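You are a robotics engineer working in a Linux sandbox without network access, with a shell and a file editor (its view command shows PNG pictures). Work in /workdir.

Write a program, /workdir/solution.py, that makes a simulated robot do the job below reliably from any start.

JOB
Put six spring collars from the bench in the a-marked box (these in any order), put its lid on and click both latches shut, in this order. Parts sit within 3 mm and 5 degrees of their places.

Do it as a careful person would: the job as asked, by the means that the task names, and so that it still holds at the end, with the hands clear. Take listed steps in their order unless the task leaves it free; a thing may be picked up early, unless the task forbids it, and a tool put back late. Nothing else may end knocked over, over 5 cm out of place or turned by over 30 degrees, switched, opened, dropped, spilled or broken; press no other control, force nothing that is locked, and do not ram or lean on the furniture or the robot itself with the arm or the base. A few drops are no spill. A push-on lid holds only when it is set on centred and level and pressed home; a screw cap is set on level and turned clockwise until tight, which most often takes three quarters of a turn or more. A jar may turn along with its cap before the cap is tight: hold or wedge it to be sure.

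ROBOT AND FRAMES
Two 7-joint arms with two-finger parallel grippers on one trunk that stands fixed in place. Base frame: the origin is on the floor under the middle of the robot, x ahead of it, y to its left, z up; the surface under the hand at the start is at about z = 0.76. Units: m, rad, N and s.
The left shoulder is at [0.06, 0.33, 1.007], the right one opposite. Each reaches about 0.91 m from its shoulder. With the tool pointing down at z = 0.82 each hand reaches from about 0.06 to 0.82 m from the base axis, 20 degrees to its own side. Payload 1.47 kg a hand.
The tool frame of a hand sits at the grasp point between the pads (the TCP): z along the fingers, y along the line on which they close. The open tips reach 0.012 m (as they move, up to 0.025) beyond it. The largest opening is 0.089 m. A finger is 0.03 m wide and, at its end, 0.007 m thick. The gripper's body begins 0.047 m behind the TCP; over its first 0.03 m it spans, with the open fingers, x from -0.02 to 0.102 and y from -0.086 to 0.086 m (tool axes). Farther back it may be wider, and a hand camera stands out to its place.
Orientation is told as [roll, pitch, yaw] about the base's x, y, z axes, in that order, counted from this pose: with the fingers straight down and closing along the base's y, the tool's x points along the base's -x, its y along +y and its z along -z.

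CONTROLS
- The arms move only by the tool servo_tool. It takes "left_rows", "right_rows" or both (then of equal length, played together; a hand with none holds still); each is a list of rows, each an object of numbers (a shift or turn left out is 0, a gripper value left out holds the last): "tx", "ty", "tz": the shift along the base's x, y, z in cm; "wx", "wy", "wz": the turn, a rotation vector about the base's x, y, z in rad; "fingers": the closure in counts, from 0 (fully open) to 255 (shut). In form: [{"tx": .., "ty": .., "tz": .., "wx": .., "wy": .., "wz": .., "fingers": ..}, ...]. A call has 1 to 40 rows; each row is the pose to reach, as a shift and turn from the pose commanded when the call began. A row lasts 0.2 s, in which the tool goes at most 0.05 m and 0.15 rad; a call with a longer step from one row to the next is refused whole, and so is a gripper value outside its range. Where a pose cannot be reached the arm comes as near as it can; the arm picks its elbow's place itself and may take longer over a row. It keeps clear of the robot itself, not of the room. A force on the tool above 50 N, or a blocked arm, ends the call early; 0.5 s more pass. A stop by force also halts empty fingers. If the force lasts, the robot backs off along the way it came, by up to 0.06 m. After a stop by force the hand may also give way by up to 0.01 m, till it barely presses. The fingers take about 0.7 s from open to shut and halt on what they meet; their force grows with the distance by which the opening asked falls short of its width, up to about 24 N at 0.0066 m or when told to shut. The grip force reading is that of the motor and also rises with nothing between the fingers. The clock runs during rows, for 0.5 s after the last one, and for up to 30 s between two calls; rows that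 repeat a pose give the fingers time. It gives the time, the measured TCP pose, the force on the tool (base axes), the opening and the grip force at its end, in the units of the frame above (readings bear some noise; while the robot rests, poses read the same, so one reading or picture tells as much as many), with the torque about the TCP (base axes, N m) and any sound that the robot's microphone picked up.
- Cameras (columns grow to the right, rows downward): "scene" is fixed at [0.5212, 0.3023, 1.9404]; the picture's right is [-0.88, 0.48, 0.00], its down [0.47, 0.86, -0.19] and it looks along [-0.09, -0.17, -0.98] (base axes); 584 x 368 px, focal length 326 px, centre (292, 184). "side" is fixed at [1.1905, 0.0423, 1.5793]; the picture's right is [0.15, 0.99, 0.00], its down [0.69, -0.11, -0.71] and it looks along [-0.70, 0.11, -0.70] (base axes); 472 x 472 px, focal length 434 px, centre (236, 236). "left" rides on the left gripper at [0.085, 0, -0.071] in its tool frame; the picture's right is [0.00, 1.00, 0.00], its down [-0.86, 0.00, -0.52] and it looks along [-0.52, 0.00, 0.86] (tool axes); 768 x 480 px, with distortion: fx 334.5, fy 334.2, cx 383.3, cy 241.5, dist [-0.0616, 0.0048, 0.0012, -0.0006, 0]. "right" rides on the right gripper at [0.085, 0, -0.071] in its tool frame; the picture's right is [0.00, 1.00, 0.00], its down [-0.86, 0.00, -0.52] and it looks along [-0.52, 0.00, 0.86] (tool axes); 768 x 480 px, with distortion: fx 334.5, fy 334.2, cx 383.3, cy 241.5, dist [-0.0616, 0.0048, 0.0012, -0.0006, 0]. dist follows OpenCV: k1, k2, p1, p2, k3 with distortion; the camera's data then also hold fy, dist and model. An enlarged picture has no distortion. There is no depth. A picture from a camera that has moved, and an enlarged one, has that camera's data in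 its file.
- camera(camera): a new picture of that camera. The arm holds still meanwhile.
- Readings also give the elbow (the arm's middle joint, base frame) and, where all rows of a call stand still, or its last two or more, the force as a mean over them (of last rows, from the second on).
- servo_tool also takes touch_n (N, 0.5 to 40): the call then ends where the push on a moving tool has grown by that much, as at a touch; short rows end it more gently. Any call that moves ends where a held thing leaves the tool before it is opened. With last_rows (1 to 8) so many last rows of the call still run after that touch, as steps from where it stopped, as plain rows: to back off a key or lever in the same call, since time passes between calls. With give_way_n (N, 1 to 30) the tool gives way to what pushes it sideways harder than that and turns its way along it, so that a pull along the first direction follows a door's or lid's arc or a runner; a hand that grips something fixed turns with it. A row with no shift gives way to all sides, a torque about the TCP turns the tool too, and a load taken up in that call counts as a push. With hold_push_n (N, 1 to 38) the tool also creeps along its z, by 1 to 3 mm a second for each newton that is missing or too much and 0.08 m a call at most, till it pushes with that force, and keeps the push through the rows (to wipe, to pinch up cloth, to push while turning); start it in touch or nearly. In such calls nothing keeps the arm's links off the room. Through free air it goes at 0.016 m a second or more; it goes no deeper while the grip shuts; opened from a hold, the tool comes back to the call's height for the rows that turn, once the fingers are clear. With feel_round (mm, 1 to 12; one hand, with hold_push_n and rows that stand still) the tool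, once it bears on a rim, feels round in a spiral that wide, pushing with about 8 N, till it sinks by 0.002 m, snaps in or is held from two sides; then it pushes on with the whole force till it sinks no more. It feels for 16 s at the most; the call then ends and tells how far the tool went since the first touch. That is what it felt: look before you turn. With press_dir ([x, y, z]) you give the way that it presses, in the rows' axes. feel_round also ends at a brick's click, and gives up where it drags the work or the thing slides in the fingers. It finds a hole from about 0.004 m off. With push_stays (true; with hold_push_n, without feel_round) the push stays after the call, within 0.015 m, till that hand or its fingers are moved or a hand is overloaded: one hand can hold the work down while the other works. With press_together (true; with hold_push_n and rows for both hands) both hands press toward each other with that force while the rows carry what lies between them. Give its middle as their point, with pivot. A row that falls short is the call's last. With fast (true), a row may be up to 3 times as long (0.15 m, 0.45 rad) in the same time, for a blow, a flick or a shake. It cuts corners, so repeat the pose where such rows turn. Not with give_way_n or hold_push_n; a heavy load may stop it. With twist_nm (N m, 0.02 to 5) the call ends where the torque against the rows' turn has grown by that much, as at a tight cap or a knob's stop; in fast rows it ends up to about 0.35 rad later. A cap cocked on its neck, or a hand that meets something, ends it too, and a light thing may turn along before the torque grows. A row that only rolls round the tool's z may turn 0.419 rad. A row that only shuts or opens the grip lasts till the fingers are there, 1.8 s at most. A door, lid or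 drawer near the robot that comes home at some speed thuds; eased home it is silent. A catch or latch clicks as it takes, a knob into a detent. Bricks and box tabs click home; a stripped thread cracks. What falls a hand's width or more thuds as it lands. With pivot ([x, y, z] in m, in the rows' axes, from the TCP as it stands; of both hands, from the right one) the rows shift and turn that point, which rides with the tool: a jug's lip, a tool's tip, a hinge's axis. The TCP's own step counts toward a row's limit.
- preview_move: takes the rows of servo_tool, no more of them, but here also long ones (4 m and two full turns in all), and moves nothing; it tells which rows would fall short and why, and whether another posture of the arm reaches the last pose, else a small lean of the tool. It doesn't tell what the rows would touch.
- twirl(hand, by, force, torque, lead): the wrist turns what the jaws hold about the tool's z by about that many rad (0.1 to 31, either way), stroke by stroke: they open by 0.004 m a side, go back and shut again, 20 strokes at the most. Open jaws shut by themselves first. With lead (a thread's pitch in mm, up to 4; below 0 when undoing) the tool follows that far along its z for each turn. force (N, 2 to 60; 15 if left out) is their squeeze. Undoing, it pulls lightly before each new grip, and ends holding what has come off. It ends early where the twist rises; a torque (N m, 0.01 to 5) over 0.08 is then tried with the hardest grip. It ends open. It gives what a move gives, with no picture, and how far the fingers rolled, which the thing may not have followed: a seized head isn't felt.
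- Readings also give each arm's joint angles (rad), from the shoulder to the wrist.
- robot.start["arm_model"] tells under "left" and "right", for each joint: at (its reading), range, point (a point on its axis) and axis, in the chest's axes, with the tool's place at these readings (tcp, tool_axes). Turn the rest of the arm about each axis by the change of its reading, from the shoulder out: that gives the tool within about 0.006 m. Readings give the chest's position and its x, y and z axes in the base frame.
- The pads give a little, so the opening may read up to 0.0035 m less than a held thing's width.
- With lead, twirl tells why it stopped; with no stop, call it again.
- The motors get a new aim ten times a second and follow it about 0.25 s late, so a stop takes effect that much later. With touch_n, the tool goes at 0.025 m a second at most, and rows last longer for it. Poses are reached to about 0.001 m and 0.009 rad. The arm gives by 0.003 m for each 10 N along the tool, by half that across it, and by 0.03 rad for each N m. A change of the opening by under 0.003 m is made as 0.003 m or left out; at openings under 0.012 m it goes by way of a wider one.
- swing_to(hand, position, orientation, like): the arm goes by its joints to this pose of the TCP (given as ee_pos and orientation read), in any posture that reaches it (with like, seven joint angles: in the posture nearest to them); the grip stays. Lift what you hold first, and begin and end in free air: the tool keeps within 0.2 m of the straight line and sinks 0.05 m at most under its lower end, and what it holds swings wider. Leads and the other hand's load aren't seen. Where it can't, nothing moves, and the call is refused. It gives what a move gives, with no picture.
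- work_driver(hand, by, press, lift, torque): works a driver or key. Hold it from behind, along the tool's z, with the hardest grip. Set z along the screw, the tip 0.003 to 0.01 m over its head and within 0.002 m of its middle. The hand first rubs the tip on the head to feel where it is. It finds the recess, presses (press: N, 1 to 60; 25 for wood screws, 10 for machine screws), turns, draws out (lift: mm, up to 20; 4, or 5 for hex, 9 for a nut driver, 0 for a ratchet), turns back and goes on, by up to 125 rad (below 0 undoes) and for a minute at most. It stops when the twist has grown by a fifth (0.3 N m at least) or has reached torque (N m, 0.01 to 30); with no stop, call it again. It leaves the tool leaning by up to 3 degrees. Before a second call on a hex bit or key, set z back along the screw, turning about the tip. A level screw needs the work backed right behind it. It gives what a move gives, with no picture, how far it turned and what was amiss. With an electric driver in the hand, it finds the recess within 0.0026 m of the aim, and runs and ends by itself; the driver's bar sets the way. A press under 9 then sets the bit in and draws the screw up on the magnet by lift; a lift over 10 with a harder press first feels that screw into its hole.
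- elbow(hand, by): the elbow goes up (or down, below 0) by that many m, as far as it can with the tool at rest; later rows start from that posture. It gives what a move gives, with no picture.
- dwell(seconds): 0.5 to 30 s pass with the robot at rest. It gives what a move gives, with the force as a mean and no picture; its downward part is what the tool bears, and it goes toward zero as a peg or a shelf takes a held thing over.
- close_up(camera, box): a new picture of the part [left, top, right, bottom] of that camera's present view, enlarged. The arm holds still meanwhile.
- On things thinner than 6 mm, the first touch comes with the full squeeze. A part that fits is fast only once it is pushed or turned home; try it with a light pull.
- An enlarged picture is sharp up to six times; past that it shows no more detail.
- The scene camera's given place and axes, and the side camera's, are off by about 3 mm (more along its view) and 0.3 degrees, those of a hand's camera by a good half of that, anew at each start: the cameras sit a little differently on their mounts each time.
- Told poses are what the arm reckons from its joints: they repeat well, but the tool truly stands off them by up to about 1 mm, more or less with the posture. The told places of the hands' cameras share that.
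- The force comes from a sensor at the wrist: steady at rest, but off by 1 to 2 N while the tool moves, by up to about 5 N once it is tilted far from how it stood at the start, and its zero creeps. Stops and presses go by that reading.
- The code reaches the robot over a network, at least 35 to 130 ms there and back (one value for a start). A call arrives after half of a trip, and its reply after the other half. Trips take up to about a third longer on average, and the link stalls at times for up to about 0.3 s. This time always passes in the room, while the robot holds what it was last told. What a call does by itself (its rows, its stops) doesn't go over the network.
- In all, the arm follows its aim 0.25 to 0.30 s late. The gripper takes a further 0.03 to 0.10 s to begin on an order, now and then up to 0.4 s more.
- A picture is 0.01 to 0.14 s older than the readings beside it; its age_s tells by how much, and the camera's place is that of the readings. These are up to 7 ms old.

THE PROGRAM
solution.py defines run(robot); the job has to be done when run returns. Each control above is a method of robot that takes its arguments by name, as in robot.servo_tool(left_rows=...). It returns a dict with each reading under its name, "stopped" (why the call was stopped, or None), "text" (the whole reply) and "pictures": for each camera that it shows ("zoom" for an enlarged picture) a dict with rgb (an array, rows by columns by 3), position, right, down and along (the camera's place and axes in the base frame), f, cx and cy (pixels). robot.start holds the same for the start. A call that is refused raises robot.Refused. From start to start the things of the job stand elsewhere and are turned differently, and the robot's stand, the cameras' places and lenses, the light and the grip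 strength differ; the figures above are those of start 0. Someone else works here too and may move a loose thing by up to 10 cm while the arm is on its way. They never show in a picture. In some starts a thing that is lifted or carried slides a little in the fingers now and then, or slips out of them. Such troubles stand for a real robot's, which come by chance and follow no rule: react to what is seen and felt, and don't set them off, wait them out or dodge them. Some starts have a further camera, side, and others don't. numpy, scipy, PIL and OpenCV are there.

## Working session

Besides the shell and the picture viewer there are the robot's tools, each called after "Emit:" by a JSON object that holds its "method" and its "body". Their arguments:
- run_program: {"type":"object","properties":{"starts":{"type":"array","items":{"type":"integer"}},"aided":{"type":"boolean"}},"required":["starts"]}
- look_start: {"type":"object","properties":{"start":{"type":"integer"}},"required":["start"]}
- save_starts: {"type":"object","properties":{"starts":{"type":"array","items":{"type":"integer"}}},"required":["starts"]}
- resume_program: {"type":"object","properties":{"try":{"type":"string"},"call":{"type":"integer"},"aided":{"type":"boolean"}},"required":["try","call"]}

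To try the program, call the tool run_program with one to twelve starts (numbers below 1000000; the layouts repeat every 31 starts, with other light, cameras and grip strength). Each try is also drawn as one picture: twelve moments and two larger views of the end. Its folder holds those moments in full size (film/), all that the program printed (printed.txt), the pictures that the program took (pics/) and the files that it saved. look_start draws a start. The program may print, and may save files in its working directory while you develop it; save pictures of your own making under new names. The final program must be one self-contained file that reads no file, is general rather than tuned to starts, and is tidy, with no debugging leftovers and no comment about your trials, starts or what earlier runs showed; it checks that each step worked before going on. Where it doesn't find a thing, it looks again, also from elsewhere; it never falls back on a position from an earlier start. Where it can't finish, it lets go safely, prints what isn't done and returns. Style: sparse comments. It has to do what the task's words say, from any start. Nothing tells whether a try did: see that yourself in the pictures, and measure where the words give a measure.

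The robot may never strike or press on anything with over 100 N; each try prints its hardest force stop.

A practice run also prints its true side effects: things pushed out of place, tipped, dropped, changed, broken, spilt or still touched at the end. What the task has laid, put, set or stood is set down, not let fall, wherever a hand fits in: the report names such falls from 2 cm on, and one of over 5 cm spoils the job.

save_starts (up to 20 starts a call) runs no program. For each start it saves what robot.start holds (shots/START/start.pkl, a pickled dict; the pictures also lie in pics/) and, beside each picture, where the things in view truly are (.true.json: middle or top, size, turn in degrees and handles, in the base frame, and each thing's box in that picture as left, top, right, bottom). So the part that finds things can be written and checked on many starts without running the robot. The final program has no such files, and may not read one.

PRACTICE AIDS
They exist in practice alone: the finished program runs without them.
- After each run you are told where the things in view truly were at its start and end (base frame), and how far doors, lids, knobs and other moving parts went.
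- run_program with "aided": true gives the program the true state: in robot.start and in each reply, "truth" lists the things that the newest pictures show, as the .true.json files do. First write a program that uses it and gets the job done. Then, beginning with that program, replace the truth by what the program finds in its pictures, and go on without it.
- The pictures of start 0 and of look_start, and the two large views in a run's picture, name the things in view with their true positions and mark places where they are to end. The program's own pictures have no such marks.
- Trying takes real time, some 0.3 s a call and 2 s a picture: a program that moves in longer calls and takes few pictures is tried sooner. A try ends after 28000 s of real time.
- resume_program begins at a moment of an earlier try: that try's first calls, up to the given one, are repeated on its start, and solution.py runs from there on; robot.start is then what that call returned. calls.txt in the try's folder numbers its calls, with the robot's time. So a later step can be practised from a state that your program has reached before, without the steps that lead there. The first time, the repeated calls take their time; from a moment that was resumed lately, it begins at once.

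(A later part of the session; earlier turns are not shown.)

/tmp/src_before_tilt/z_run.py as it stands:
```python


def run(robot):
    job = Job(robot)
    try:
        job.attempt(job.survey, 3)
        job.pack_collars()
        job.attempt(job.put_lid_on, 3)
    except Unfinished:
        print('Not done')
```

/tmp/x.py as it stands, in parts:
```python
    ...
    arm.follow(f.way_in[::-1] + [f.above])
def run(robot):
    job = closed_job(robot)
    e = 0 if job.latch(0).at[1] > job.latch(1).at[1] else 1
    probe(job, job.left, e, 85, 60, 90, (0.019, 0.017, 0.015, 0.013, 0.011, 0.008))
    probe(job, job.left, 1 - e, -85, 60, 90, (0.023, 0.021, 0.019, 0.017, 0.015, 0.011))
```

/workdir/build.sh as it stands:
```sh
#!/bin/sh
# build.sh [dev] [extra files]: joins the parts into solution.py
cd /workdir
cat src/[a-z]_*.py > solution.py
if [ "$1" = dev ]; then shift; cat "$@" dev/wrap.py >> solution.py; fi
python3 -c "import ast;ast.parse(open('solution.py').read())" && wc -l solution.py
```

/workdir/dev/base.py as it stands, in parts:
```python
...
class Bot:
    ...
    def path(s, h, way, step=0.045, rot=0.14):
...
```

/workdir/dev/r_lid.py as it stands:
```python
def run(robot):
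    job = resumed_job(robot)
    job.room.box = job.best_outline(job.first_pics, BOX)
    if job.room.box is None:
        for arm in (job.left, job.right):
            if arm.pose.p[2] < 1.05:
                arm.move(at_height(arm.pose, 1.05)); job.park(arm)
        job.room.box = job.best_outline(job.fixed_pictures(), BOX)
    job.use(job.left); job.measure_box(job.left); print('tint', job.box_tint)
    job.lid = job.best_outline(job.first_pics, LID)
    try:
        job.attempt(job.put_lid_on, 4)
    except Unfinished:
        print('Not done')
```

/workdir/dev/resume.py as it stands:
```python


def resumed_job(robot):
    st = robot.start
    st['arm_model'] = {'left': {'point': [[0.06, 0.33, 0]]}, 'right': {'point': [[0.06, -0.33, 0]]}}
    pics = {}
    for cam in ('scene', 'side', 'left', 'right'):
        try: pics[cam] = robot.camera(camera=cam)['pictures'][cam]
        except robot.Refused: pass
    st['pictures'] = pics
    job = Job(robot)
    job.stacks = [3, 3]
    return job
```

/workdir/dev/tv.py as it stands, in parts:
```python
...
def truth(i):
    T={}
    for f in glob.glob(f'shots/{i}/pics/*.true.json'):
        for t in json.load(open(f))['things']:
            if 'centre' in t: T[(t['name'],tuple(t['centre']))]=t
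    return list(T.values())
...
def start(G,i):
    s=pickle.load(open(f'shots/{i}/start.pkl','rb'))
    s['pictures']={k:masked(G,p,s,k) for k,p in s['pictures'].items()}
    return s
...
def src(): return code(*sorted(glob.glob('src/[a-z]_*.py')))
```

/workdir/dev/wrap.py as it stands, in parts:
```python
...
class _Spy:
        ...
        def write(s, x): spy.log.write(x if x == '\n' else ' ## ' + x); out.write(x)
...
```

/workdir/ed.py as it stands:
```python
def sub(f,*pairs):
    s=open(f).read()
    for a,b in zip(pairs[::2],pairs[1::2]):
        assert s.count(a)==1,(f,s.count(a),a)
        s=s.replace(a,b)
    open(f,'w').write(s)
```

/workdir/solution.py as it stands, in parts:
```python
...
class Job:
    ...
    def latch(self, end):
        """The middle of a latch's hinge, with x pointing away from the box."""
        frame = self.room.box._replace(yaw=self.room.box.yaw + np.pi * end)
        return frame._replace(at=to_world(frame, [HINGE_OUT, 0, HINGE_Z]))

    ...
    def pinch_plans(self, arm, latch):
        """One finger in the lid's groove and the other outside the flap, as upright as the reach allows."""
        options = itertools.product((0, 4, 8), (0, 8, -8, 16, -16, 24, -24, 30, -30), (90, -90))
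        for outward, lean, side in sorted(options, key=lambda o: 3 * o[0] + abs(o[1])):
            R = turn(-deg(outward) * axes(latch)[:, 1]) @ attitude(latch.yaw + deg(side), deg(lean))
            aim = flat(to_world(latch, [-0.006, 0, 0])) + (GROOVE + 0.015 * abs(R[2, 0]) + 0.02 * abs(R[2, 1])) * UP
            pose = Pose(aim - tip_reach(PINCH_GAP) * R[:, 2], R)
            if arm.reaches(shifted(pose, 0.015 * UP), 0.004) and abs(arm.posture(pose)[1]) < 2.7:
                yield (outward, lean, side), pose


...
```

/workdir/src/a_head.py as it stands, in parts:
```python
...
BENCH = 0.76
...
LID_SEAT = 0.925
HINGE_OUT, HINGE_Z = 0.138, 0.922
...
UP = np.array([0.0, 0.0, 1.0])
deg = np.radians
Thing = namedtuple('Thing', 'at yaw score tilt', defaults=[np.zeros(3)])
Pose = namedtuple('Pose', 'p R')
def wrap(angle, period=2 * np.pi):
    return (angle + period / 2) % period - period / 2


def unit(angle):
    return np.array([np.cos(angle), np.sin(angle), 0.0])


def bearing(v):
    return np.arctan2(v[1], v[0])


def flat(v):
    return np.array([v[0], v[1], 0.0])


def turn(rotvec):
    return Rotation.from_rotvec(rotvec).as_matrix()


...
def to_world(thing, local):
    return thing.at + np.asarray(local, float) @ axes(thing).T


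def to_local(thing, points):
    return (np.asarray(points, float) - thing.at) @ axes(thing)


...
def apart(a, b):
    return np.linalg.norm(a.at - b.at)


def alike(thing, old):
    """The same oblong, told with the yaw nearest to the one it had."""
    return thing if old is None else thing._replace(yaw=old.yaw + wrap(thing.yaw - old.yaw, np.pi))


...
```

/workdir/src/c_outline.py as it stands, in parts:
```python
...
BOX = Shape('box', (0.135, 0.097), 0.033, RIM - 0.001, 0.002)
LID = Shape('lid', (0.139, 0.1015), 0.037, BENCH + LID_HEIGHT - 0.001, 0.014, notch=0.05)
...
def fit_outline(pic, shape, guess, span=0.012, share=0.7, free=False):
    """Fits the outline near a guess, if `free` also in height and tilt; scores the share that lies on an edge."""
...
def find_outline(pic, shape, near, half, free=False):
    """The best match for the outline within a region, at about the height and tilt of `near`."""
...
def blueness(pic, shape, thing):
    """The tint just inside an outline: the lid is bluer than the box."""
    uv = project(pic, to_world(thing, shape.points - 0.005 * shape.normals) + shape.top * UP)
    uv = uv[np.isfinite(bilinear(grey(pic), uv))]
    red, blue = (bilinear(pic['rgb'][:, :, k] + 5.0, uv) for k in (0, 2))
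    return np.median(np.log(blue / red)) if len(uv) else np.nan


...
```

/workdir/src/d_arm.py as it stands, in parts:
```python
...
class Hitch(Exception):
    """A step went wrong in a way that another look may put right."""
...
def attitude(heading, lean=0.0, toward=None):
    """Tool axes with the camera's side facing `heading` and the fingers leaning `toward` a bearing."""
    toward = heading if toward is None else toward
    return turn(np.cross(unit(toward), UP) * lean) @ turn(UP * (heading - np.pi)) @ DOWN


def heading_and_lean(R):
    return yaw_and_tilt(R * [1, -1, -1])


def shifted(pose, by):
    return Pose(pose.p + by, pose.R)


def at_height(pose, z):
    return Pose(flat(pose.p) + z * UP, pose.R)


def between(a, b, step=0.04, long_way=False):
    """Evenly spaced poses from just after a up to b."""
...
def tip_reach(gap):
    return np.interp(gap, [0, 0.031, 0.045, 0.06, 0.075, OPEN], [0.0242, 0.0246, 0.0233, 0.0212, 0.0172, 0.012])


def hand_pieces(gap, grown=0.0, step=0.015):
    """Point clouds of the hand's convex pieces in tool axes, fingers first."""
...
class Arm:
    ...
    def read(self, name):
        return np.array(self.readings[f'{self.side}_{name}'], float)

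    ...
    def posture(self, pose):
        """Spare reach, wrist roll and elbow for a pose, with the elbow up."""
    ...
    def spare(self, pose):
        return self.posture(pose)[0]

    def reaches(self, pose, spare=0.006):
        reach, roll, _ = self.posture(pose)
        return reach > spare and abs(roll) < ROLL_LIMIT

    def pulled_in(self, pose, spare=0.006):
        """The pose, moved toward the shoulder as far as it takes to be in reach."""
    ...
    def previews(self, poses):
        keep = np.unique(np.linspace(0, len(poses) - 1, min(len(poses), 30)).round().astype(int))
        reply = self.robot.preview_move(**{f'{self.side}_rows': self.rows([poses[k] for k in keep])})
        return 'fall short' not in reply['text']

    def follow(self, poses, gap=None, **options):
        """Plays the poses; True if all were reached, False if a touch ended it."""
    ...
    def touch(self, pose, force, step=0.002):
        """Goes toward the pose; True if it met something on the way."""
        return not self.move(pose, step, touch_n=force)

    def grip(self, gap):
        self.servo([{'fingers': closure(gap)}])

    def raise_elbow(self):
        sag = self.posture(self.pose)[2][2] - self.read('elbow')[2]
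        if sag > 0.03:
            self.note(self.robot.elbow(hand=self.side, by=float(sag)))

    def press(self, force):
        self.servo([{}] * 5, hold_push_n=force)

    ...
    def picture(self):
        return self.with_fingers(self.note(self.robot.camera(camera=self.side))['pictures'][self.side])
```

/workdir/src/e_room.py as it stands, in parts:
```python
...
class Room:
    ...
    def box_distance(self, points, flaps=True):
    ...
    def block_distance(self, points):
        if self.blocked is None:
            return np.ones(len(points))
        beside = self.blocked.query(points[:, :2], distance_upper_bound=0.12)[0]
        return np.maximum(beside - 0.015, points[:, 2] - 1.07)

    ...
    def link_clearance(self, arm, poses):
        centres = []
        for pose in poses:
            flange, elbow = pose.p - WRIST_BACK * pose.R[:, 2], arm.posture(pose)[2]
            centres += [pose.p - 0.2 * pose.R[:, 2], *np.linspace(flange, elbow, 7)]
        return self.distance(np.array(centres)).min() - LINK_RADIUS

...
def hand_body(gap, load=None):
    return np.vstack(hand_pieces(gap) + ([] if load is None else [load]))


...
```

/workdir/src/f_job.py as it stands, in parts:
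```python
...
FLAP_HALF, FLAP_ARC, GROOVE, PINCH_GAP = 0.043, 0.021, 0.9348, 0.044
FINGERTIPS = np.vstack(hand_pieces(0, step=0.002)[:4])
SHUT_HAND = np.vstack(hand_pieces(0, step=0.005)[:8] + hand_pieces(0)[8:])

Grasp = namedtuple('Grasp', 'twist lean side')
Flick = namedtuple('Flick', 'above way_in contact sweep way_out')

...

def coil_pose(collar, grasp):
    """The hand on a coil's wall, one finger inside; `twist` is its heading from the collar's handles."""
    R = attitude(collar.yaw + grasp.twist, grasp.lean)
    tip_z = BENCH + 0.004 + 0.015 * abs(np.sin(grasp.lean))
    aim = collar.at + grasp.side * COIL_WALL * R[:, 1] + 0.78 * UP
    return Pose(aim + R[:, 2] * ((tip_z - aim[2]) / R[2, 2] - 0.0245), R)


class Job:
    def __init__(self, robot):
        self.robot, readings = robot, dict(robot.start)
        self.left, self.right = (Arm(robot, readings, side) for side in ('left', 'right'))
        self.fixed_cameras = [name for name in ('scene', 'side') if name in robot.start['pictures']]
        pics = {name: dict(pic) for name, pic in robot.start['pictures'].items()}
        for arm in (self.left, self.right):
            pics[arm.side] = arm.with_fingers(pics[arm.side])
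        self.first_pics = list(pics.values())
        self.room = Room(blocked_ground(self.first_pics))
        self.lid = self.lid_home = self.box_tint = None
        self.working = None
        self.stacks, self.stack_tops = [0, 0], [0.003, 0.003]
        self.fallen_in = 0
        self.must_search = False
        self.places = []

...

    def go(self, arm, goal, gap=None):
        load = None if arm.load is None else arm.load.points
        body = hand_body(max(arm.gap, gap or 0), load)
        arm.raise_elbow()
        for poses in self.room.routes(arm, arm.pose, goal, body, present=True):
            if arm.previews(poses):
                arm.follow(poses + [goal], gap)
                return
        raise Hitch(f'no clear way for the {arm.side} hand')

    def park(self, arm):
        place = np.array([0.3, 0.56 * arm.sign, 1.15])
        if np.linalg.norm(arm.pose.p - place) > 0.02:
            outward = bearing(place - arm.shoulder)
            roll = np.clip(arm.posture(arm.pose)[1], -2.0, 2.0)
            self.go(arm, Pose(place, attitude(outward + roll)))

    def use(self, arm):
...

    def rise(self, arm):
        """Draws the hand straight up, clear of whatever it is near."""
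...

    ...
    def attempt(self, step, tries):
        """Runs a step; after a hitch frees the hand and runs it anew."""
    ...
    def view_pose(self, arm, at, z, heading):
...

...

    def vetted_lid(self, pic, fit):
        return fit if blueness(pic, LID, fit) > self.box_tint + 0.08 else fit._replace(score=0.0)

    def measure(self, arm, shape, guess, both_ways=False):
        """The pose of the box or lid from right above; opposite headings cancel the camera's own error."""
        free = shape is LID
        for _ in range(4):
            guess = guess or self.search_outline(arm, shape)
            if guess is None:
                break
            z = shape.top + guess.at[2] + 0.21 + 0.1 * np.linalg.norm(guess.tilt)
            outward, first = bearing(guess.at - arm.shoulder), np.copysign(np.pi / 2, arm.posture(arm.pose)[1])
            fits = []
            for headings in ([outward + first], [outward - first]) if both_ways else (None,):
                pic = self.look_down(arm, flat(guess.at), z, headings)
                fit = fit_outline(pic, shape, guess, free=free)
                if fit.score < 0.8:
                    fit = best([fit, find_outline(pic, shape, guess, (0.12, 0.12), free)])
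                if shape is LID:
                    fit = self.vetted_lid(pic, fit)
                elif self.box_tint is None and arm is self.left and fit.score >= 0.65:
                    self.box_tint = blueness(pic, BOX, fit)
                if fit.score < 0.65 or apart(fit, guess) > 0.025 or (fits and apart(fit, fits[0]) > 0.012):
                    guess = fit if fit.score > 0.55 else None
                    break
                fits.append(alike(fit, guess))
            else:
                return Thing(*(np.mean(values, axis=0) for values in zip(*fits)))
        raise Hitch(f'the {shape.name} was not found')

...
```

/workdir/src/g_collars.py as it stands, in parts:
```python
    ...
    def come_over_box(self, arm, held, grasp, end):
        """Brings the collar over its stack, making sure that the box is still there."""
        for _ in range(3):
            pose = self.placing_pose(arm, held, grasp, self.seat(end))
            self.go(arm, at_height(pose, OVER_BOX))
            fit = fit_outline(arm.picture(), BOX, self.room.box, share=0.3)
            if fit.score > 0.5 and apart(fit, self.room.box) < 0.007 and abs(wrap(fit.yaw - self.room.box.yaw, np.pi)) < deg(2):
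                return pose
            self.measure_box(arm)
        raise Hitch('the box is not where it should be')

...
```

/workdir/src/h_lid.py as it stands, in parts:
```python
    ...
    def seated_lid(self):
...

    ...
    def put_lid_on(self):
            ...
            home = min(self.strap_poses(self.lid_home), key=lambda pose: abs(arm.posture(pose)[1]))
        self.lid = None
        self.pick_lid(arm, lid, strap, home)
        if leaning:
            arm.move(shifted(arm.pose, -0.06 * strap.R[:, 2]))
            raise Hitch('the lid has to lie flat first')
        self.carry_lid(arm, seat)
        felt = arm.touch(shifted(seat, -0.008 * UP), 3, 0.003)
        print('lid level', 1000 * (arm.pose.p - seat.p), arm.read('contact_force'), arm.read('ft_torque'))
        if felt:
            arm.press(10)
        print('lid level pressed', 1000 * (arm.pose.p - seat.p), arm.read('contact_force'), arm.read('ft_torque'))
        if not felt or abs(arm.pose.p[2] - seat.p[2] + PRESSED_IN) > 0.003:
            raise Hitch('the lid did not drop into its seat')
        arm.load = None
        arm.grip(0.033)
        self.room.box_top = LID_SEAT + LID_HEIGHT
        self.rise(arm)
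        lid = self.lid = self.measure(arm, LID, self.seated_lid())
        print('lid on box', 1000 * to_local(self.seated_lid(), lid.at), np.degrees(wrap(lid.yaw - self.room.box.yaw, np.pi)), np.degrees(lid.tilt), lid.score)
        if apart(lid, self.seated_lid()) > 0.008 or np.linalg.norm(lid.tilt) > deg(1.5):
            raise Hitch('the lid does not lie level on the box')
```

```bash
cd /workdir; cat > src/i_latch.py <<'E'

    # -------- latches

    def latch(self, end):
        """The middle of a latch's hinge, with x pointing away from the box."""
        frame = self.room.box._replace(yaw=self.room.box.yaw + np.pi * end)
        return frame._replace(at=to_world(frame, [HINGE_OUT, 0, HINGE_Z]))

    def measure_covered_box(self, arm):
        self.use(arm)
        lid = self.measure(arm, LID, self.seated_lid(), both_ways=True)
        print('covered', (1000 * to_local(self.seated_lid(), lid.at)).round(1), np.degrees(lid.tilt[:2]).round(1))
        if not lies_seated(lid):
            raise Hitch('the lid does not lie level on the box')
        self.room.box = alike(Thing(flat(lid.at), lid.yaw, 1), self.room.box)

    def confirm_covered_box(self, arm):
        lid = self.seated_lid()
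        fit = fit_outline(arm.picture(), LID, lid, share=0.3)
        print('confirm', (1000 * to_local(lid, fit.at)).round(1), round(fit.score, 2))
        if fit.score < 0.4 or apart(fit, lid) > 0.008:
            raise Hitch('the box is not where it should be')

    def flick_at(self, latch, side, lean):
        """The shut fingertips' upper edge goes under the hanging flap and carries it round onto the lid."""
        R = attitude(latch.yaw + np.pi + side, lean)
        edge = R @ [0.015, 0.007 * np.clip(4 * side, -1, 1), tip_reach(0)]
        along = np.clip(side, -1, 1) * (FLAP_HALF - 0.01)

        def edge_at(out, up):
            return Pose(to_world(latch, [out, along, up]) - edge, R)
        under = edge_at(0.006, -0.034)
        back = shifted(under, 0.006 * unit(latch.yaw) - 0.06 * R[:, 2])
        above = at_height(shifted(back, 0.006 * unit(latch.yaw)), under.p[2] + 0.09)
        sweep = [edge_at(FLAP_ARC * np.sin(a), -FLAP_ARC * np.cos(a)) for a in deg(np.arange(25, 169, 11))]
        return Flick(above, between(above, back, 0.02) + between(back, under, 0.015),
                     [edge_at(0.005, -0.029), edge_at(0.005, -0.025), *sweep], [edge_at(0.015, 0.03), edge_at(0.025, 0.06)])

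    def flick_plans(self, arm, latch, spare=0.008):
        options = itertools.product(deg([0, 15, -15, 30, -30, 45, -45, 55, -55, 63, -63]), deg([60, 67, 53, 75]))
        for side, lean in sorted(options, key=lambda option: abs(option[0]) + 8 * abs(option[1] - deg(60))):
            flick = self.flick_at(latch, side, lean)
            poses = [flick.above, *flick.way_in, *flick.sweep[1:-2:2], *flick.way_out]
            if all(arm.reaches(pose, spare) and arm.spare(pose) < 0.3 for pose in poses):
                points = np.vstack([pose.p + SHUT_HAND @ pose.R.T for pose in poses])
                if (self.room.box_distance(points, flaps=False).min() > 0.004 and self.room.block_distance(points).min() > 0.02
                        and self.room.link_clearance(arm, poses) > 0.02):
                    yield flick

    def pinch_plans(self, arm, latch):
        """One finger in the lid's groove and the other outside the flap, as upright as the reach allows."""
        for lean in deg([0, 8, -8, 16, -16, 24, -24]):
            aim = flat(to_world(latch, [-0.007, 0, 0])) + (GROOVE + 0.015 * abs(np.sin(lean))) * UP
            poses = [Pose(aim - tip_reach(PINCH_GAP) * R[:, 2], R) for R in (attitude(latch.yaw + s, lean) for s in deg([90, -90]))]
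            for pose in sorted(poses, key=lambda pose: abs(arm.posture(pose)[1])):
                if arm.reaches(shifted(pose, 0.015 * UP), 0.005):
                    yield pose

    def pinching_arm(self, end):
        plans = [(arm, next(self.pinch_plans(arm, self.latch(end)), None)) for arm in (self.left, self.right)]
        costs = {arm: 1 + pose.R[2, 2] + 0.005 * (arm is not self.working) for arm, pose in plans if pose is not None}
        return min(costs, key=costs.get, default=None)

    def flick(self, end):
        """Swings the flap up; False if neither hand gets at it."""
        for arm in (self.left, self.right):
            if any(self.flick_plans(arm, self.latch(end))):
                self.measure_covered_box(arm)
                for flick in self.flick_plans(arm, self.latch(end)):
                    way = self.way(arm, flick.above, 0, then=flick.way_in + flick.sweep[::3])
                    if way is not None:
                        print('flick', arm.side, end, np.degrees(wrap(heading_and_lean(flick.above.R)[0] - self.latch(end).yaw - np.pi)).round(), np.degrees(np.arccos(-flick.above.R[2, 2])).round())
                        arm.follow(way, 0)
                        self.confirm_covered_box(arm)
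                        arm.follow(flick.way_in + flick.way_in[-1:])
                        arm.follow(flick.sweep, touch_n=12)
                        arm.follow(flick.way_out)
                        return True
        return False

    def pinch(self, arm, pose):
        self.go(arm, arm.pulled_in(shifted(pose, 0.035 * UP), 0.002), PINCH_GAP)
        self.confirm_covered_box(arm)
        arm.follow([shifted(pose, 0.015 * UP)] * 2)
        felt = arm.touch(shifted(pose, -0.005 * UP), 3)
        print('pinch touch', felt, round(1000 * (arm.pose.p[2] - pose.p[2]), 1), np.degrees(np.arccos(-pose.R[2, 2])).round())
        if not felt or arm.pose.p[2] > pose.p[2] + 0.006:
            raise Hitch('the fingers did not find the groove in the lid')
        arm.press(10)
        arm.grip(0)
        print('pinch', arm.side, 'gap', arm.gap, 'climb', round(1000 * (arm.pose.p[2] - pose.p[2]), 1), arm.clicked, arm.read('contact_force'))

    def unpinch(self, arm):
        arm.grip(max(arm.gap, 0.026) + 0.008)
        self.rise(arm)

    def turn_box(self, end):
        """Turns and draws the box, by the least that lets a hand get at this latch."""
        box, home = self.room.box, self.box_home
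        nearer = unit(bearing(self.left.shoulder - home.at))
        options = itertools.product(deg([0, 10, -10, 18, -18, 24, -24]), (0, 0.02, 0.035))
        for spin, pull in sorted(options, key=lambda option: abs(option[0]) + 8 * option[1]):
            goal = self.room.box = Thing(home.at + pull * nearer, home.yaw + spin, 1)
            helps = (self.pinching_arm(end) is not None and not np.allclose([*goal.at, goal.yaw], [*box.at, box.yaw], atol=0.012)
                     and any(any(self.flick_plans(arm, self.latch(end), 0.015)) for arm in (self.left, self.right)))
            self.room.box = box
            if helps:
                print('turn box', np.degrees(spin).round(), pull)
                return self.drag_box(1 - end, goal)
        raise Hitch('a latch is out of reach')

    def drag_box(self, end, goal):
        arm = self.pinching_arm(end) or self.left
        self.measure_covered_box(arm)
        box = self.room.box

        def carried(pose, share):
            spin = turn(UP * share * (goal.yaw - box.yaw))
            return Pose(box.at + share * (goal.at - box.at) + spin @ (pose.p - box.at), spin @ pose.R)
        pose = next((pose for pose in self.pinch_plans(arm, self.latch(end)) if arm.reaches(carried(pose, 1))), None)
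        if pose is None:
            raise Hitch('the box is out of reach')
        self.pinch(arm, pose)
        arm.follow([carried(arm.pose, share) for share in np.linspace(0.1, 1, 10)], touch_n=25)
        self.room.box = goal
        self.unpinch(arm)

    def shut_latch(self, end):
        if self.pinching_arm(end) is None or not self.flick(end):
            self.turn_box(end)
            if not self.flick(end):
                raise Hitch('no hand gets at the latch')
        arm = self.pinching_arm(end) or self.left
        self.measure_covered_box(arm)
        pose = next(self.pinch_plans(arm, self.latch(end)), None)
        if pose is None:
            raise Hitch('the latch is out of reach')
        arm.clicked = False
        self.pinch(arm, pose)
        shut = arm.clicked
        self.unpinch(arm)
        if not shut:
            raise Hitch('the latch did not click')

    def shut_latches(self):
        self.box_home = self.room.box
        for end in sorted((0, 1), key=lambda end: self.latch(end).at[0]):
            self.attempt(lambda: self.shut_latch(end), 4)
E
python3 - <<'E'
from ed import sub
sub('src/f_job.py', "'above way_in contact sweep way_out'", "'above way_in sweep way_out'",
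'''FINGERTIPS = np.vstack(hand_pieces(0, step=0.002)[:4])
''', '',
'''def coil_pose(''', '''def lies_seated(lid):
    return abs(BENCH + lid.at[2] - LID_SEAT) < 0.008 and np.linalg.norm(lid.tilt) < deg(1.5)


def coil_pose(''',
'''    def go(self, arm, goal, gap=None):
        load = None if arm.load is None else arm.load.points
        body = hand_body(max(arm.gap, gap or 0), load)
        arm.raise_elbow()
        for poses in self.room.routes(arm, arm.pose, goal, body, present=True):
            if arm.previews(poses):
                arm.follow(poses + [goal], gap)
                return
        raise Hitch(f'no clear way for the {arm.side} hand')
''', '''    def way(self, arm, goal, gap=None, then=()):
        """Poses that lead to the goal, and from which the arm can go on through `then`; None if there are none."""
        body = hand_body(max(arm.gap, gap or 0), None if arm.load is None else arm.load.points)
        arm.raise_elbow()
        routes = itertools.islice(self.room.routes(arm, arm.pose, goal, body, present=True), 3 if then else None)
        return next((poses + [goal] for poses in routes if arm.previews([*poses, *then])), None)

    def go(self, arm, goal, gap=None):
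        poses = self.way(arm, goal, gap)
        if poses is None:
            raise Hitch(f'no clear way for the {arm.side} hand')
        arm.follow(poses, gap)
''',
'''self.lid_home = self.box_tint = None
''', '''self.lid_home = self.box_home = None
        self.box_tints = {}
''',
'''    def vetted_lid(self, pic, fit):
        return fit if blueness(pic, LID, fit) > self.box_tint + 0.08 else''', '''    def vetted_lid(self, arm, pic, fit):
        return fit if blueness(pic, LID, fit) > self.box_tints.get(arm, -1) + 0.08 else''',
'''self.vetted_lid(pic, fit)
                elif self.box_tint is None and arm is self.left and fit.score >= 0.65:
                    self.box_tint = blueness(pic, BOX, fit)''', '''self.vetted_lid(arm, pic, fit)
                elif fit.score >= 0.65:
                    self.box_tints.setdefault(arm, blueness(pic, BOX, fit))''')
sub('src/h_lid.py', 'self.vetted_lid(pic,', 'self.vetted_lid(arm, pic,')
sub('src/z_run.py', '''        job.attempt(job.put_lid_on, 3)
''', '''        job.attempt(job.put_lid_on, 8)
        job.shut_latches()
        job.park(job.working)
''')
sub('dev/r_lid.py', "; print('tint', job.box_tint)", "")
E
cat > dev/t_latch.py <<'E'
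from tv import *
G=src(); globals().update(G)
class Fake: pass
def nm(j,f,L): return '-' if f is None else '(%.0f,%.0f)'%(np.degrees(wrap(heading_and_lean(f.above.R)[0]-L.yaw-np.pi)),np.degrees(np.arccos(-f.above.R[2,2])))
for i in map(int,sys.argv[1:]) if sys.argv[1:] else range(31):
    r=Fake(); r.start=pickle.load(open(f'shots/{i}/start.pkl','rb')); j=Job(r); T=truth(i)
    b=[t for t in T if t['name']=='A-marked box'][0]
    j.box_home=j.room.box=Thing(flat(b['centre']),np.radians(b['yaw']),1); j.room.box_top=0.941; j.working=j.left
    t0=time.time(); out=''
    j.drag_box=lambda e,g: None
    for end in (0,1):
        L=j.latch(end); out+=' | (%.2f,%.2f) %4.0f'%(*L.at[:2],np.degrees(wrap(L.yaw))); ok=False
        for arm in (j.left,j.right):
            f=next(j.flick_plans(arm,L),None); ok|=f is not None
            out+=' %s:%s'%(arm.side[0].upper(),nm(j,f,L))
        a=j.pinching_arm(end); out+=' pinch '+('-' if a is None else a.side[0]+'%.0f'%np.degrees(np.arccos(-next(j.pinch_plans(a,L)).R[2,2])))
        if not ok or a is None:
            try: j.turn_box(end)
            except Hitch: print('NO TURN')
    print(i,out,'t %.1f'%(time.time()-t0),flush=True)
E
python3 dev/t_latch.py; python3 - <<'E'
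import sys; sys.path.insert(0,'dev')
from tv import *
G=src(); globals().update(G)
class Fake: pass
r=Fake(); r.start=pickle.load(open(f'shots/0/start.pkl','rb')); j=Job(r); j.room.box=Thing(np.array([.5,.2,0]),0.3,1); L=j.latch(0)
for s in (-60,-15,0,30,60):
    f=j.flick_at(L,deg(s),deg(60)); p=f.sweep[0]; pts=to_local(L,p.p+np.vstack(hand_pieces(0,step=0.002)[:4])@p.R.T); pts=pts[abs(pts[:,1])<0.043]
    print(s, pts[(pts[:,2]-pts[:,0]).argmax()].round(4), pts[pts[:,0].argmin()].round(4), pts[pts[:,2].argmax()].round(4))
E
```

```text
0  | (0.39,0.20) -149 L:(30,60) R:(0,60) pinch l0 | (0.62,0.34)   31 L:(55,60) R:- pinch l0 t 0.2
1  | (0.71,0.02)  -30 L:- R:(-55,60) pinch r16 | (0.47,0.15)  150 L:(-55,60) R:(0,60) pinch l0 t 0.1
2  | (0.74,0.17)  -74 L:(-45,60) R:(-30,60) pinch l8 | (0.66,0.43)  106 L:(0,60) R:- pinch lnan t 0.1
3  | (0.55,0.29)   73 L:(0,60) R:- pinch l0 | (0.47,0.03) -107 L:(0,60) R:(15,60) pinch l0 t 0.1
4  | (0.67,0.04)  -26 L:- R:(-55,60) pinch l0 | (0.42,0.17)  154 L:- R:(0,60) pinch l0 t 0.2
5  | (0.66,0.37)  109 L:(0,60) R:- pinch lnan | (0.74,0.11)  -71 L:(-55,60) R:(-30,60) pinch l8 t 0.1
6  | (0.64,0.34)   77 L:(15,60) R:- pinch l0 | (0.58,0.07) -103 L:(-15,60) R:(0,60) pinch l0 t 0.1
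7  | (0.57,0.34)   55 L:(30,60) R:- pinch lnan | (0.41,0.11) -125 L:(0,60) R:(45,60) pinch l0 t 0.1
8  | (0.52,0.42)   89 L:(0,60) R:- pinch l0 | (0.52,0.14)  -91 L:(0,60) R:(0,60) pinch lnan t 0.1
9  | (0.54,0.26)   67 L:(0,60) R:- pinch l0 | (0.43,0.01) -113 L:(0,60) R:(30,60) pinch lnan t 0.1
10  | (0.47,-0.01)  -97 L:(-30,60) R:(0,60) pinch lnan | (0.51,0.26)   83 L:(0,60) R:- pinch lnan t 0.1
11  | (0.48,0.36)  107 L:(0,60) R:- pinch l0 | (0.57,0.10)  -73 L:(-45,60) R:(0,60) pinch l0 t 0.1
12  | (0.64,0.01)  -50 L:- R:(-30,60) pinch l0 | (0.47,0.22)  130 L:(-30,60) R:(30,60) pinch l0 t 0.1
13  | (0.60,-0.09)  -87 L:(-55,60) R:(0,60) pinch lnan | (0.59,0.19)   93 L:(0,60) R:(63,60) pinch lnan t 0.1
14  | (0.55,0.09)  -99 L:(-15,60) R:(0,60) pinch l0 | (0.60,0.37)   81 L:(0,60) R:- pinch l0 t 0.1
15  | (0.40,0.25)  163 L:- R:(0,60) pinch l0 | (0.66,0.17)  -17 L:- R:(-63,60) pinch l0 t 0.2
NO TURN
16  | (0.46,0.24) -174 L:(55,60) R:(0,60) pinch l0 | (0.74,0.27)    6 L:- R:- pinch l0 t 2.3
17  | (0.69,0.20)   32 L:(55,60) R:- pinch l0 | (0.46,0.06) -148 L:(0,60) R:(-30,60) pinch l0 t 0.2
18  | (0.73,0.14)  -58 L:(-63,60) R:(-45,60) pinch l8 | (0.58,0.38)  122 L:(0,60) R:- pinch l0 t 0.1
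19  | (0.42,0.37)  145 L:(-45,60) R:(45,60) pinch l0 | (0.65,0.21)  -35 L:- R:(-45,60) pinch l0 t 0.1
20  | (0.47,0.05) -122 L:(0,60) R:(30,60) pinch l0 | (0.62,0.29)   58 L:(30,60) R:- pinch l0 t 0.1
21  | (0.37,0.05) -153 L:(0,60) R:(-30,60) pinch l0 | (0.62,0.17)   27 L:(45,60) R:- pinch l0 t 0.1
22  | (0.50,0.04)  -65 L:(-45,60) R:(0,60) pinch l0 | (0.38,0.29)  115 L:(-30,60) R:(55,60) pinch l0 t 0.1
23  | (0.51,-0.00) -114 L:(-15,60) R:(15,60) pinch lnan | (0.62,0.25)   66 L:(15,60) R:- pinch lnan t 0.1
24  | (0.58,0.36)   75 L:(15,60) R:- pinch lnan | (0.51,0.09) -105 L:(0,60) R:(0,60) pinch l0 t 0.1
turn box 24.0 0.02
25  | (0.41,0.26) -174 L:(63,60) R:(0,60) pinch l0 | (0.69,0.28)    6 L:- R:- pinch l0 t 1.8
26  | (0.45,0.32)  102 L:(0,60) R:- pinch lnan | (0.50,0.06)  -78 L:(-30,60) R:(-0,60) pinch l0 t 0.1
27  | (0.49,0.00)  -77 L:(-45,60) R:(0,60) pinch l0 | (0.43,0.27)  103 L:(-15,60) R:(63,60) pinch l0 t 0.1
28  | (0.50,0.21)  133 L:(-30,60) R:(30,60) pinch l0 | (0.69,0.01)  -47 L:- R:(-45,60) pinch r8 t 0.2
29  | (0.36,0.21)  137 L:(-63,60) R:(15,60) pinch l0 | (0.56,0.02)  -43 L:- R:(-15,60) pinch l0 t 0.1
turn box 18.0 0
30  | (0.41,0.06)  179 L:(30,60) R:(0,60) pinch l0 | (0.68,0.06)   -1 L:- R:- pinch l0 t 0.7
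-60 [ 0.0068 -0.0429 -0.0235] [ 0.005 -0.033 -0.029] [ 0.0338 -0.0429 -0.0157]
-15 [ 0.005  -0.0086 -0.029 ] [ 0.005  -0.0086 -0.029 ] [ 0.0419 -0.0113 -0.008 ]
0 [ 0.005  -0.0023 -0.029 ] [ 0.005  -0.0023 -0.029 ] [ 0.0414  0.     -0.008 ]
30 [ 0.0102  0.0272 -0.0235] [ 0.005   0.0173 -0.029 ] [ 0.04    0.0294 -0.008 ]
60 [ 0.0068  0.0429 -0.0235] [ 0.005  0.033 -0.029] [ 0.0338  0.0429 -0.0157]/workdir/dev/t_latch.py:16: RuntimeWarning: invalid value encountered in arccos
  a=j.pinching_arm(end); out+=' pinch '+('-' if a is None else a.side[0]+'%.0f'%np.degrees(np.arccos(-next(j.pinch_plans(a,L)).R[2,2])))
```

```bash
cd /workdir; python3 - <<'E'
from ed import sub
sub('src/i_latch.py', '''deg([0, 10, -10, 18, -18, 24, -24]), (0, 0.02, 0.035))''', '''deg([0, 10, -10, 18, -18, 26, -26, 35, -35]), (0, 0.02, 0.04))''',
'''np.degrees(np.arccos(-pose.R[2, 2])).round())''', '''np.degrees(np.linalg.norm(heading_and_lean(pose.R)[1])).round())''')
import sys; sys.path.insert(0,'dev')
from tv import *
B=[]
for i in range(31):
    b=[t for t in truth(i) if t['name']=='A-marked box'][0]; B.append((b['centre'][0],b['centre'][1],b['yaw']))
open('/tmp/x.py','w').write('B=%r\n'%B+'''
def run(robot):
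    job = Job(robot); job.room.box_top = 0.941
    def nm(f, L): return '(%.0f,%.0f)'%(np.degrees(wrap(heading_and_lean(f.above.R)[0]-L.yaw-np.pi)),np.degrees(np.arccos(-f.above.R[2,2])))
    res = {}
    for arm in (job.left, job.right):
        job.use(arm)
        for i, (x, y, yaw) in enumerate(B):
            job.room.box = Thing(np.array([x, y, 0]), deg(yaw), 1)
            ends = [e for e in (0, 1) if any(job.flick_plans(arm, job.latch(e))) and (arm is job.left or '!' not in res.get((i, e), ''))]
            if not ends: continue
            heading = bearing(job.room.box.at - arm.shoulder) + (np.pi / 2 if i % 2 else -np.pi / 2)
            try: job.go(arm, arm.pulled_in(job.view_pose(arm, job.room.box.at, 1.16, heading), 0.02), 0.02)
            except Hitch: res[i, 9] = 'nolook'
            for e in ends:
                L = job.latch(e); s = ' ' + arm.side[0].upper()
                for k, f in enumerate(job.flick_plans(arm, L)):
                    if k > 9: break
                    if job.way(arm, f.above, 0, then=f.way_in + f.sweep[::3]) is not None: s += nm(f, L) + '!'; break
                    s += 'x'
                res[i, e] = res.get((i, e), '') + s
    for i in range(31): print(i, res.get((i, 0)), '|', res.get((i, 1)), res.get((i, 9), ''))
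''')
E
./build.sh dev /tmp/x.py; sed -i 's/np.degrees(np.arccos(-next(j.pinch_plans(a,L)).R\[2,2\]))/np.degrees(np.arccos(min(1,-next(j.pinch_plans(a,L)).R[2,2])))/' dev/t_latch.py;  python3 dev/t_latch.py 16
```

```text
1412 solution.py
turn box 35.0 0
16  | (0.46,0.24) -174 L:(55,60) R:(0,60) pinch l0 | (0.74,0.27)    6 L:- R:- pinch l0 t 1.8
```

Emit:
{"method": "run_program", "body": {"starts": [0], "aided": true}}

```text
start 0: the program ran to its end; ended at 228 s after 172 calls; force stops 0; side effects: none; picture: runs/030_start0/film.png
truly, at the start (base frame, m): spring collar middle [0.412, -0.054, 0.771], turned -7.0 degrees; A-marked box top [0.504, 0.268, 0.763], turned -149.0 degrees; spring collar middle [0.557, -0.04, 0.771], turned 0.0 degrees; spring collar middle [0.41, 0.04, 0.771], turned 0.0 degrees; spring collar middle [0.613, -0.191, 0.771], turned -7.0 degrees; spring collar middle [0.69, 0.028, 0.771], turned -92.0 degrees; spring collar middle [0.441, -0.172, 0.771], turned -12.0 degrees; A-marked box middle [0.504, 0.268, 0.848], turned -149.0 degrees; A-marked box lid middle [0.511, 0.579, 0.768], turned -166.0 degrees; A-marked box rear latch middle [0.384, 0.195, 0.911], turned to 165.0 degrees (shut 0.0, open 165.0); grey latch tongue middle [0.376, 0.19, 0.904], turned to 0.0 degrees (shut 0.0, open 20.0); collar grip middle [0.391, -0.066, 0.775], turned to -0.0 degrees (shut 0.0, open 40.0); collar grip middle [0.39, 0.026, 0.775], turned to -0.0 degrees (shut 0.0, open 40.0); A-marked box front latch middle [0.625, 0.34, 0.911], turned to 165.0 degrees (shut 0.0, open 165.0); collar grip middle [0.419, -0.181, 0.775], turned to -0.0 degrees (shut 0.0, open 40.0); grey latch tongue middle [0.633, 0.345, 0.904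], turned to 0.0 degrees (shut 0.0, open 20.0)
truly, at the end (base frame, m): spring collar middle [0.412, -0.054, 0.771], turned -7.0 degrees; A-marked box top [0.504, 0.268, 0.763], turned -149.0 degrees; spring collar middle [0.557, -0.04, 0.771], turned 0.0 degrees; spring collar middle [0.41, 0.04, 0.771], turned 0.0 degrees; spring collar middle [0.613, -0.191, 0.771], turned -7.0 degrees; spring collar middle [0.69, 0.028, 0.771], turned -92.0 degrees; spring collar middle [0.441, -0.172, 0.771], turned -12.0 degrees; A-marked box middle [0.504, 0.268, 0.848], turned -149.0 degrees; A-marked box lid middle [0.511, 0.579, 0.768], turned -166.0 degrees; A-marked box rear latch middle [0.384, 0.195, 0.911], turned to 165.0 degrees (shut 0.0, open 165.0); grey latch tongue middle [0.376, 0.19, 0.904], turned to 0.0 degrees (shut 0.0, open 20.0); collar grip middle [0.39, 0.026, 0.775], turned to -0.0 degrees (shut 0.0, open 40.0); collar grip middle [0.538, -0.054, 0.775], turned to -0.0 degrees (shut 0.0, open 40.0); A-marked box front latch middle [0.625, 0.34, 0.911], turned to 165.0 degrees (shut 0.0, open 165.0); grey latch tongue middle [0.633, 0.345, 0.904], turned to 0.0 degrees (shut 0.0, open 20.0); collar grip middle [0.391, -0.066, 0.775], turned to -0.0 degrees (shut 0.0, open 40.0)
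truly, parts that move: A-marked box rear latch turns from 0 (shut) to 165 (open) degrees: 165 at the start, 165 to 165 on the way, 165 at the end; grey latch tongue turns from 0 (shut) to 20 (open) degrees: 0 at the start, 0 to 0 on the way, 0 at the end; collar grip turns from 0 (shut) to 40 (open) degrees: -0 at the start, -0 to -0 on the way, -0 at the end; collar grip turns from 0 (shut) to 40 (open) degrees: -0 at the start, -0 to -0 on the way, -0 at the end; A-marked box front latch turns from 0 (shut) to 165 (open) degrees: 165 at the start, 165 to 165 on the way, 165 at the end; collar grip turns from 0 (shut) to 40 (open) degrees: -0 at the start, -0 to -0 on the way, -0 at the end; grey latch tongue turns from 0 (shut) to 20 (open) degrees: 0 at the start, 0 to 0 on the way, 0 at the end; collar grip turns from 0 (shut) to 40 (open) degrees: -0 at the start, -0 to -0 on the way, -0 at the end
0  L(30,60)! |  L(55,60)! 
1 None |  L(-55,60)! 
2  L(-45,60)! |  L(0,60)! 
3  L(0,60)! |  L(0,60)! 
4 None |  Rxx(30,60)! 
5  L(0,60)! |  L(-55,60)! 
6  L(15,60)! |  L(-15,60)! 
7  L(30,60)! |  L(0,60)! 
8  L(0,60)! |  L(0,60)! 
9  L(0,60)! |  L(0,60)! 
10  L(-30,60)! |  L(0,60)! 
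11  L(0,60)! |  L(-45,60)! 
12  R(-63,60)! |  L(-30,60)! 
13  L(-55,60)! |  L(0,60)! 
14  L(-15,60)! |  L(0,60)! 
15  Rxxx(45,60)! |  R(-63,60)! 
16  L(55,60)! | None 
17  L(55,60)! |  L(0,60)! 
18  L(-63,60)! |  L(0,60)! 
19  L(-45,60)! |  R(-45,60)! 
20  L(0,60)! |  L(30,60)! 
21  L(0,60)! |  L(45,60)! 
22  L(-45,60)! |  L(-30,60)! 
23  L(-15,60)! |  L(15,60)! 
24  L(15,60)! |  L(0,60)! 
25  L(63,60)! | None 
26  L(0,60)! |  L(-30,60)! 
27  L(-45,60)! |  L(-15,60)! 
28  L(-30,60)! | None 
29  L(-63,60)! |  R(-55,60)! 
30  L(30,60)! | None
```

```bash
cd /workdir; python3 - <<'E'
from ed import sub
sub('src/i_latch.py', '''            self.attempt(lambda: self.shut_latch(end), 4)
''', '''            self.attempt(lambda: self.shut_latch(end), 4)
        if apart(self.room.box, self.box_home) > 0.025 or abs(self.room.box.yaw - self.box_home.yaw) > deg(15):
            self.attempt(lambda: self.drag_box(1 - end, self.box_home), 2)
''')
E
cat > dev/r_latch.py <<'E'
def run(robot):
    job = resumed_job(robot); job.working = job.left
    pic = job.first_pics[-2]
    lid = find_outline(pic, LID, Thing(flat(job.left.pose.p) + (LID_SEAT - BENCH) * UP, 0, 0), (0.15, 0.15), True)
    job.room.box = Thing(flat(lid.at), lid.yaw, 1); job.room.box_top = 0.941
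    try:
        job.shut_latches(); job.park(job.working)
    except Unfinished: print('Not done')
E
./build.sh dev dev/resume.py dev/r_latch.py
```

```text
1412 solution.py
```

Emit:
{"method": "resume_program", "body": {"try": "021_start13", "call": 199, "aided": true}}

```text
start 13: the program ran to its end; ended at 502 s after 101 calls; force stops 0; side effects: none; picture: runs/031_start13/film.png
truly, at the start (base frame, m): spring collar middle [0.504, -0.368, 0.771], turned 4.0 degrees; A-marked box top [0.595, 0.048, 0.763], turned -87.0 degrees; spring collar middle [0.781, -0.395, 0.771], turned 1.0 degrees; spring collar middle [0.653, -0.269, 0.771], turned -3.0 degrees; spring collar middle [0.823, -0.15, 0.771], turned -62.0 degrees; spring collar middle [0.49, -0.256, 0.771], turned -6.0 degrees; spring collar middle [0.532, -0.159, 0.771], turned 0.0 degrees; A-marked box middle [0.595, 0.048, 0.848], turned -87.0 degrees; A-marked box lid middle [0.592, 0.36, 0.768], turned 2.0 degrees; A-marked box front latch middle [0.587, 0.188, 0.911], turned to 165.0 degrees (shut 0.0, open 165.0); grey latch tongue middle [0.587, 0.198, 0.904], turned to 0.0 degrees (shut 0.0, open 20.0); A-marked box rear latch middle [0.603, -0.093, 0.911], turned to 165.0 degrees (shut 0.0, open 165.0); grey latch tongue middle [0.603, -0.102, 0.904], turned to 0.0 degrees (shut 0.0, open 20.0); collar grip middle [0.469, -0.268, 0.775], turned to -0.0 degrees (shut 0.0, open 40.0); collar grip middle [0.512, -0.173, 0.775], turned to -0.0 degrees (shut 0.0, open 40.0)
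truly, at the end (base frame, m): A-marked box middle [0.596, 0.046, 0.848], turned -87.0 degrees; A-marked box lid middle [0.596, 0.046, 0.933], turned -87.0 degrees
truly, parts that move: A-marked box front latch turns from 0 (shut) to 165 (open) degrees: 165 at the start, -0 to 165 on the way, -0 at the end; grey latch tongue turns from 0 (shut) to 20 (open) degrees: 0 at the start, 0 to 0 on the way, 0 at the end; A-marked box rear latch turns from 0 (shut) to 165 (open) degrees: 165 at the start, -0 to 165 on the way, -0 at the end; grey latch tongue turns from 0 (shut) to 20 (open) degrees: 0 at the start, 0 to 0 on the way, 0 at the end; collar grip turns from 0 (shut) to 40 (open) degrees: -0 at the start, -0 to -0 on the way, -0 at the end; collar grip turns from 0 (shut) to 40 (open) degrees: -0 at the start, -0 to -0 on the way, -0 at the end; grey strap end turns from 0 (shut) to 33 (open) degrees: 0 at the start, 0 to 0 on the way, 0 at the end; A-marked box lid handle slides from 0 (shut) to 22 (open) mm: -0 at the start, -0 to -0 on the way, -0 at the end
covered [-0.5 -1.8 -2.9] [0.1 0.1]
flick left 0 0.0 60.0
confirm [3.2 1.7 0. ] 0.93
covered [-2.2 -0.6 -3.1] [0.1 0.2]
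confirm [-0.5 -0.1  0. ] 1.0
pinch touch True 0.2 0.0
pinch left gap 0.0108 climb 9.7 False [-11.1   7.9  26.7]
the latch did not click; trying again
covered [ 0.1 -0.6 -3.2] [0.2 0.1]
flick left 0 0.0 60.0
confirm [3.2 1.4 0. ] 0.93
covered [-2.4 -0.5 -3. ] [0.2 0.2]
confirm [-0.2 -0.6  0. ] 0.95
pinch touch True 0.0 0.0
pinch left gap 0.0269 climb 1.6 True [-2.2  3.  13.5]
covered [ 2.1 -0.5 -3.1] [0.2 0.1]
flick left 1 -55.0 60.0
confirm [-2.6  0.3  0. ] 0.87
covered [ 0.4  0.5 -3. ] [0.2 0.1]
confirm [-0.9 -0.9  0. ] 0.97
pinch touch True 0.0 0.0
pinch left gap 0.0259 climb 3.2 True [ 1.4 -1.8 12.8]
```

Emit:
{"method": "resume_program", "body": {"try": "023_start1", "call": 152, "aided": true}}

```text
start 1: the program ran to its end; ended at 459 s after 111 calls; force stops 0; side effects: none; picture: runs/032_start1/film.png
truly, at the start (base frame, m): spring collar middle [0.671, -0.371, 0.771], turned -9.0 degrees; A-marked box top [0.594, 0.086, 0.763], turned -30.0 degrees; spring collar middle [0.469, -0.267, 0.771], turned -8.0 degrees; spring collar middle [0.618, -0.26, 0.771], turned -1.0 degrees; spring collar middle [0.753, -0.169, 0.771], turned -87.0 degrees; spring collar middle [0.451, -0.158, 0.771], turned 6.0 degrees; spring collar middle [0.489, -0.397, 0.771], turned -24.0 degrees; A-marked box middle [0.594, 0.086, 0.848], turned -30.0 degrees; A-marked box lid middle [0.573, 0.411, 0.768], turned 4.0 degrees; A-marked box front latch middle [0.473, 0.156, 0.911], turned to 165.0 degrees (shut 0.0, open 165.0); grey latch tongue middle [0.464, 0.161, 0.904], turned to 0.0 degrees (shut 0.0, open 20.0); collar grip middle [0.433, -0.173, 0.775], turned to -0.0 degrees (shut 0.0, open 40.0); collar grip middle [0.448, -0.278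, 0.775], turned to -0.0 degrees (shut 0.0, open 40.0); collar grip middle [0.466, -0.402, 0.775], turned to -0.0 degrees (shut 0.0, open 40.0); collar grip middle [0.598, -0.273, 0.775], turned to -0.0 degrees (shut 0.0, open 40.0); collar grip middle [0.65, -0.382, 0.775], turned to -0.0 degrees (shut 0.0, open 40.0)
truly, at the end (base frame, m): A-marked box middle [0.6, 0.082, 0.848], turned -30.0 degrees; A-marked box lid middle [0.6, 0.082, 0.933], turned -30.0 degrees; red gym shorts middle [0.502, 0.666, 0.79], its own corners (two of the hem, then the upper outer ends) [[0.458, 0.553, 0.785], [0.431, 0.668, 0.761], [0.578, 0.702, 0.762], [0.478, 0.532, 0.767]], the middle of its top edge [0.625, 0.631, 0.776], 19% lying open
truly, parts that move: A-marked box front latch turns from 0 (shut) to 165 (open) degrees: 165 at the start, -0 to 165 on the way, -0 at the end; grey latch tongue turns from 0 (shut) to 20 (open) degrees: 0 at the start, 0 to 0 on the way, 0 at the end; collar grip turns from 0 (shut) to 40 (open) degrees: -0 at the start, -0 to -0 on the way, -0 at the end; collar grip turns from 0 (shut) to 40 (open) degrees: -0 at the start, -0 to -0 on the way, -0 at the end; collar grip turns from 0 (shut) to 40 (open) degrees: -0 at the start, -0 to -0 on the way, -0 at the end; collar grip turns from 0 (shut) to 40 (open) degrees: -0 at the start, -0 to -0 on the way, -0 at the end; collar grip turns from 0 (shut) to 40 (open) degrees: -0 at the start, -0 to -0 on the way, -0 at the end; A-marked box rear latch turns from 0 (shut) to 165 (open) degrees: 165 at the start, -0 to 165 on the way, -0 at the end
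covered [-0.9  0.4  0.6] [0. 0.]
flick left 0 -55.0 60.0
confirm [-1.8 -1.2  0. ] 0.59
covered [-4.2  0.6  0.9] [0. 0.]
confirm [-0.8  1.   0. ] 1.0
pinch touch True 0.8 0.0
pinch left gap 0.0072 climb 11.3 False [-12.1   6.7  30.9]
the latch did not click; trying again
covered [-3.8 -0.3  0.7] [ 0. -0.]
flick left 0 -55.0 60.0
confirm [-0.3 -1.3  0. ] 0.81
covered [-0.2  0.3  0.9] [ 0. -0.]
confirm [-0.8  1.3  0. ] 0.97
pinch touch True 0.6 0.0
pinch left gap 0.0274 climb 1.7 True [-7.2  5.2 18.1]
covered [ 1.  -0.5 -1.4] [ 0.1 -0. ]
flick right 1 -55.0 60.0
confirm [ 8.4 -1.9  0. ] 0.71
the box is not where it should be; trying again
covered [ 0.1  0.1 -1.6] [ 0.1 -0.1]
flick right 1 -55.0 60.0
confirm [ 7.7 -1.5  0. ] 0.73
covered [ 0.  -0.4 -1.6] [ 0.1 -0. ]
confirm [-1.4 -0.8  0. ] 1.0
pinch touch True 0.8 16.0
pinch right gap 0.0259 climb 3.7 True [-0.5 -3.7 11.3]
```

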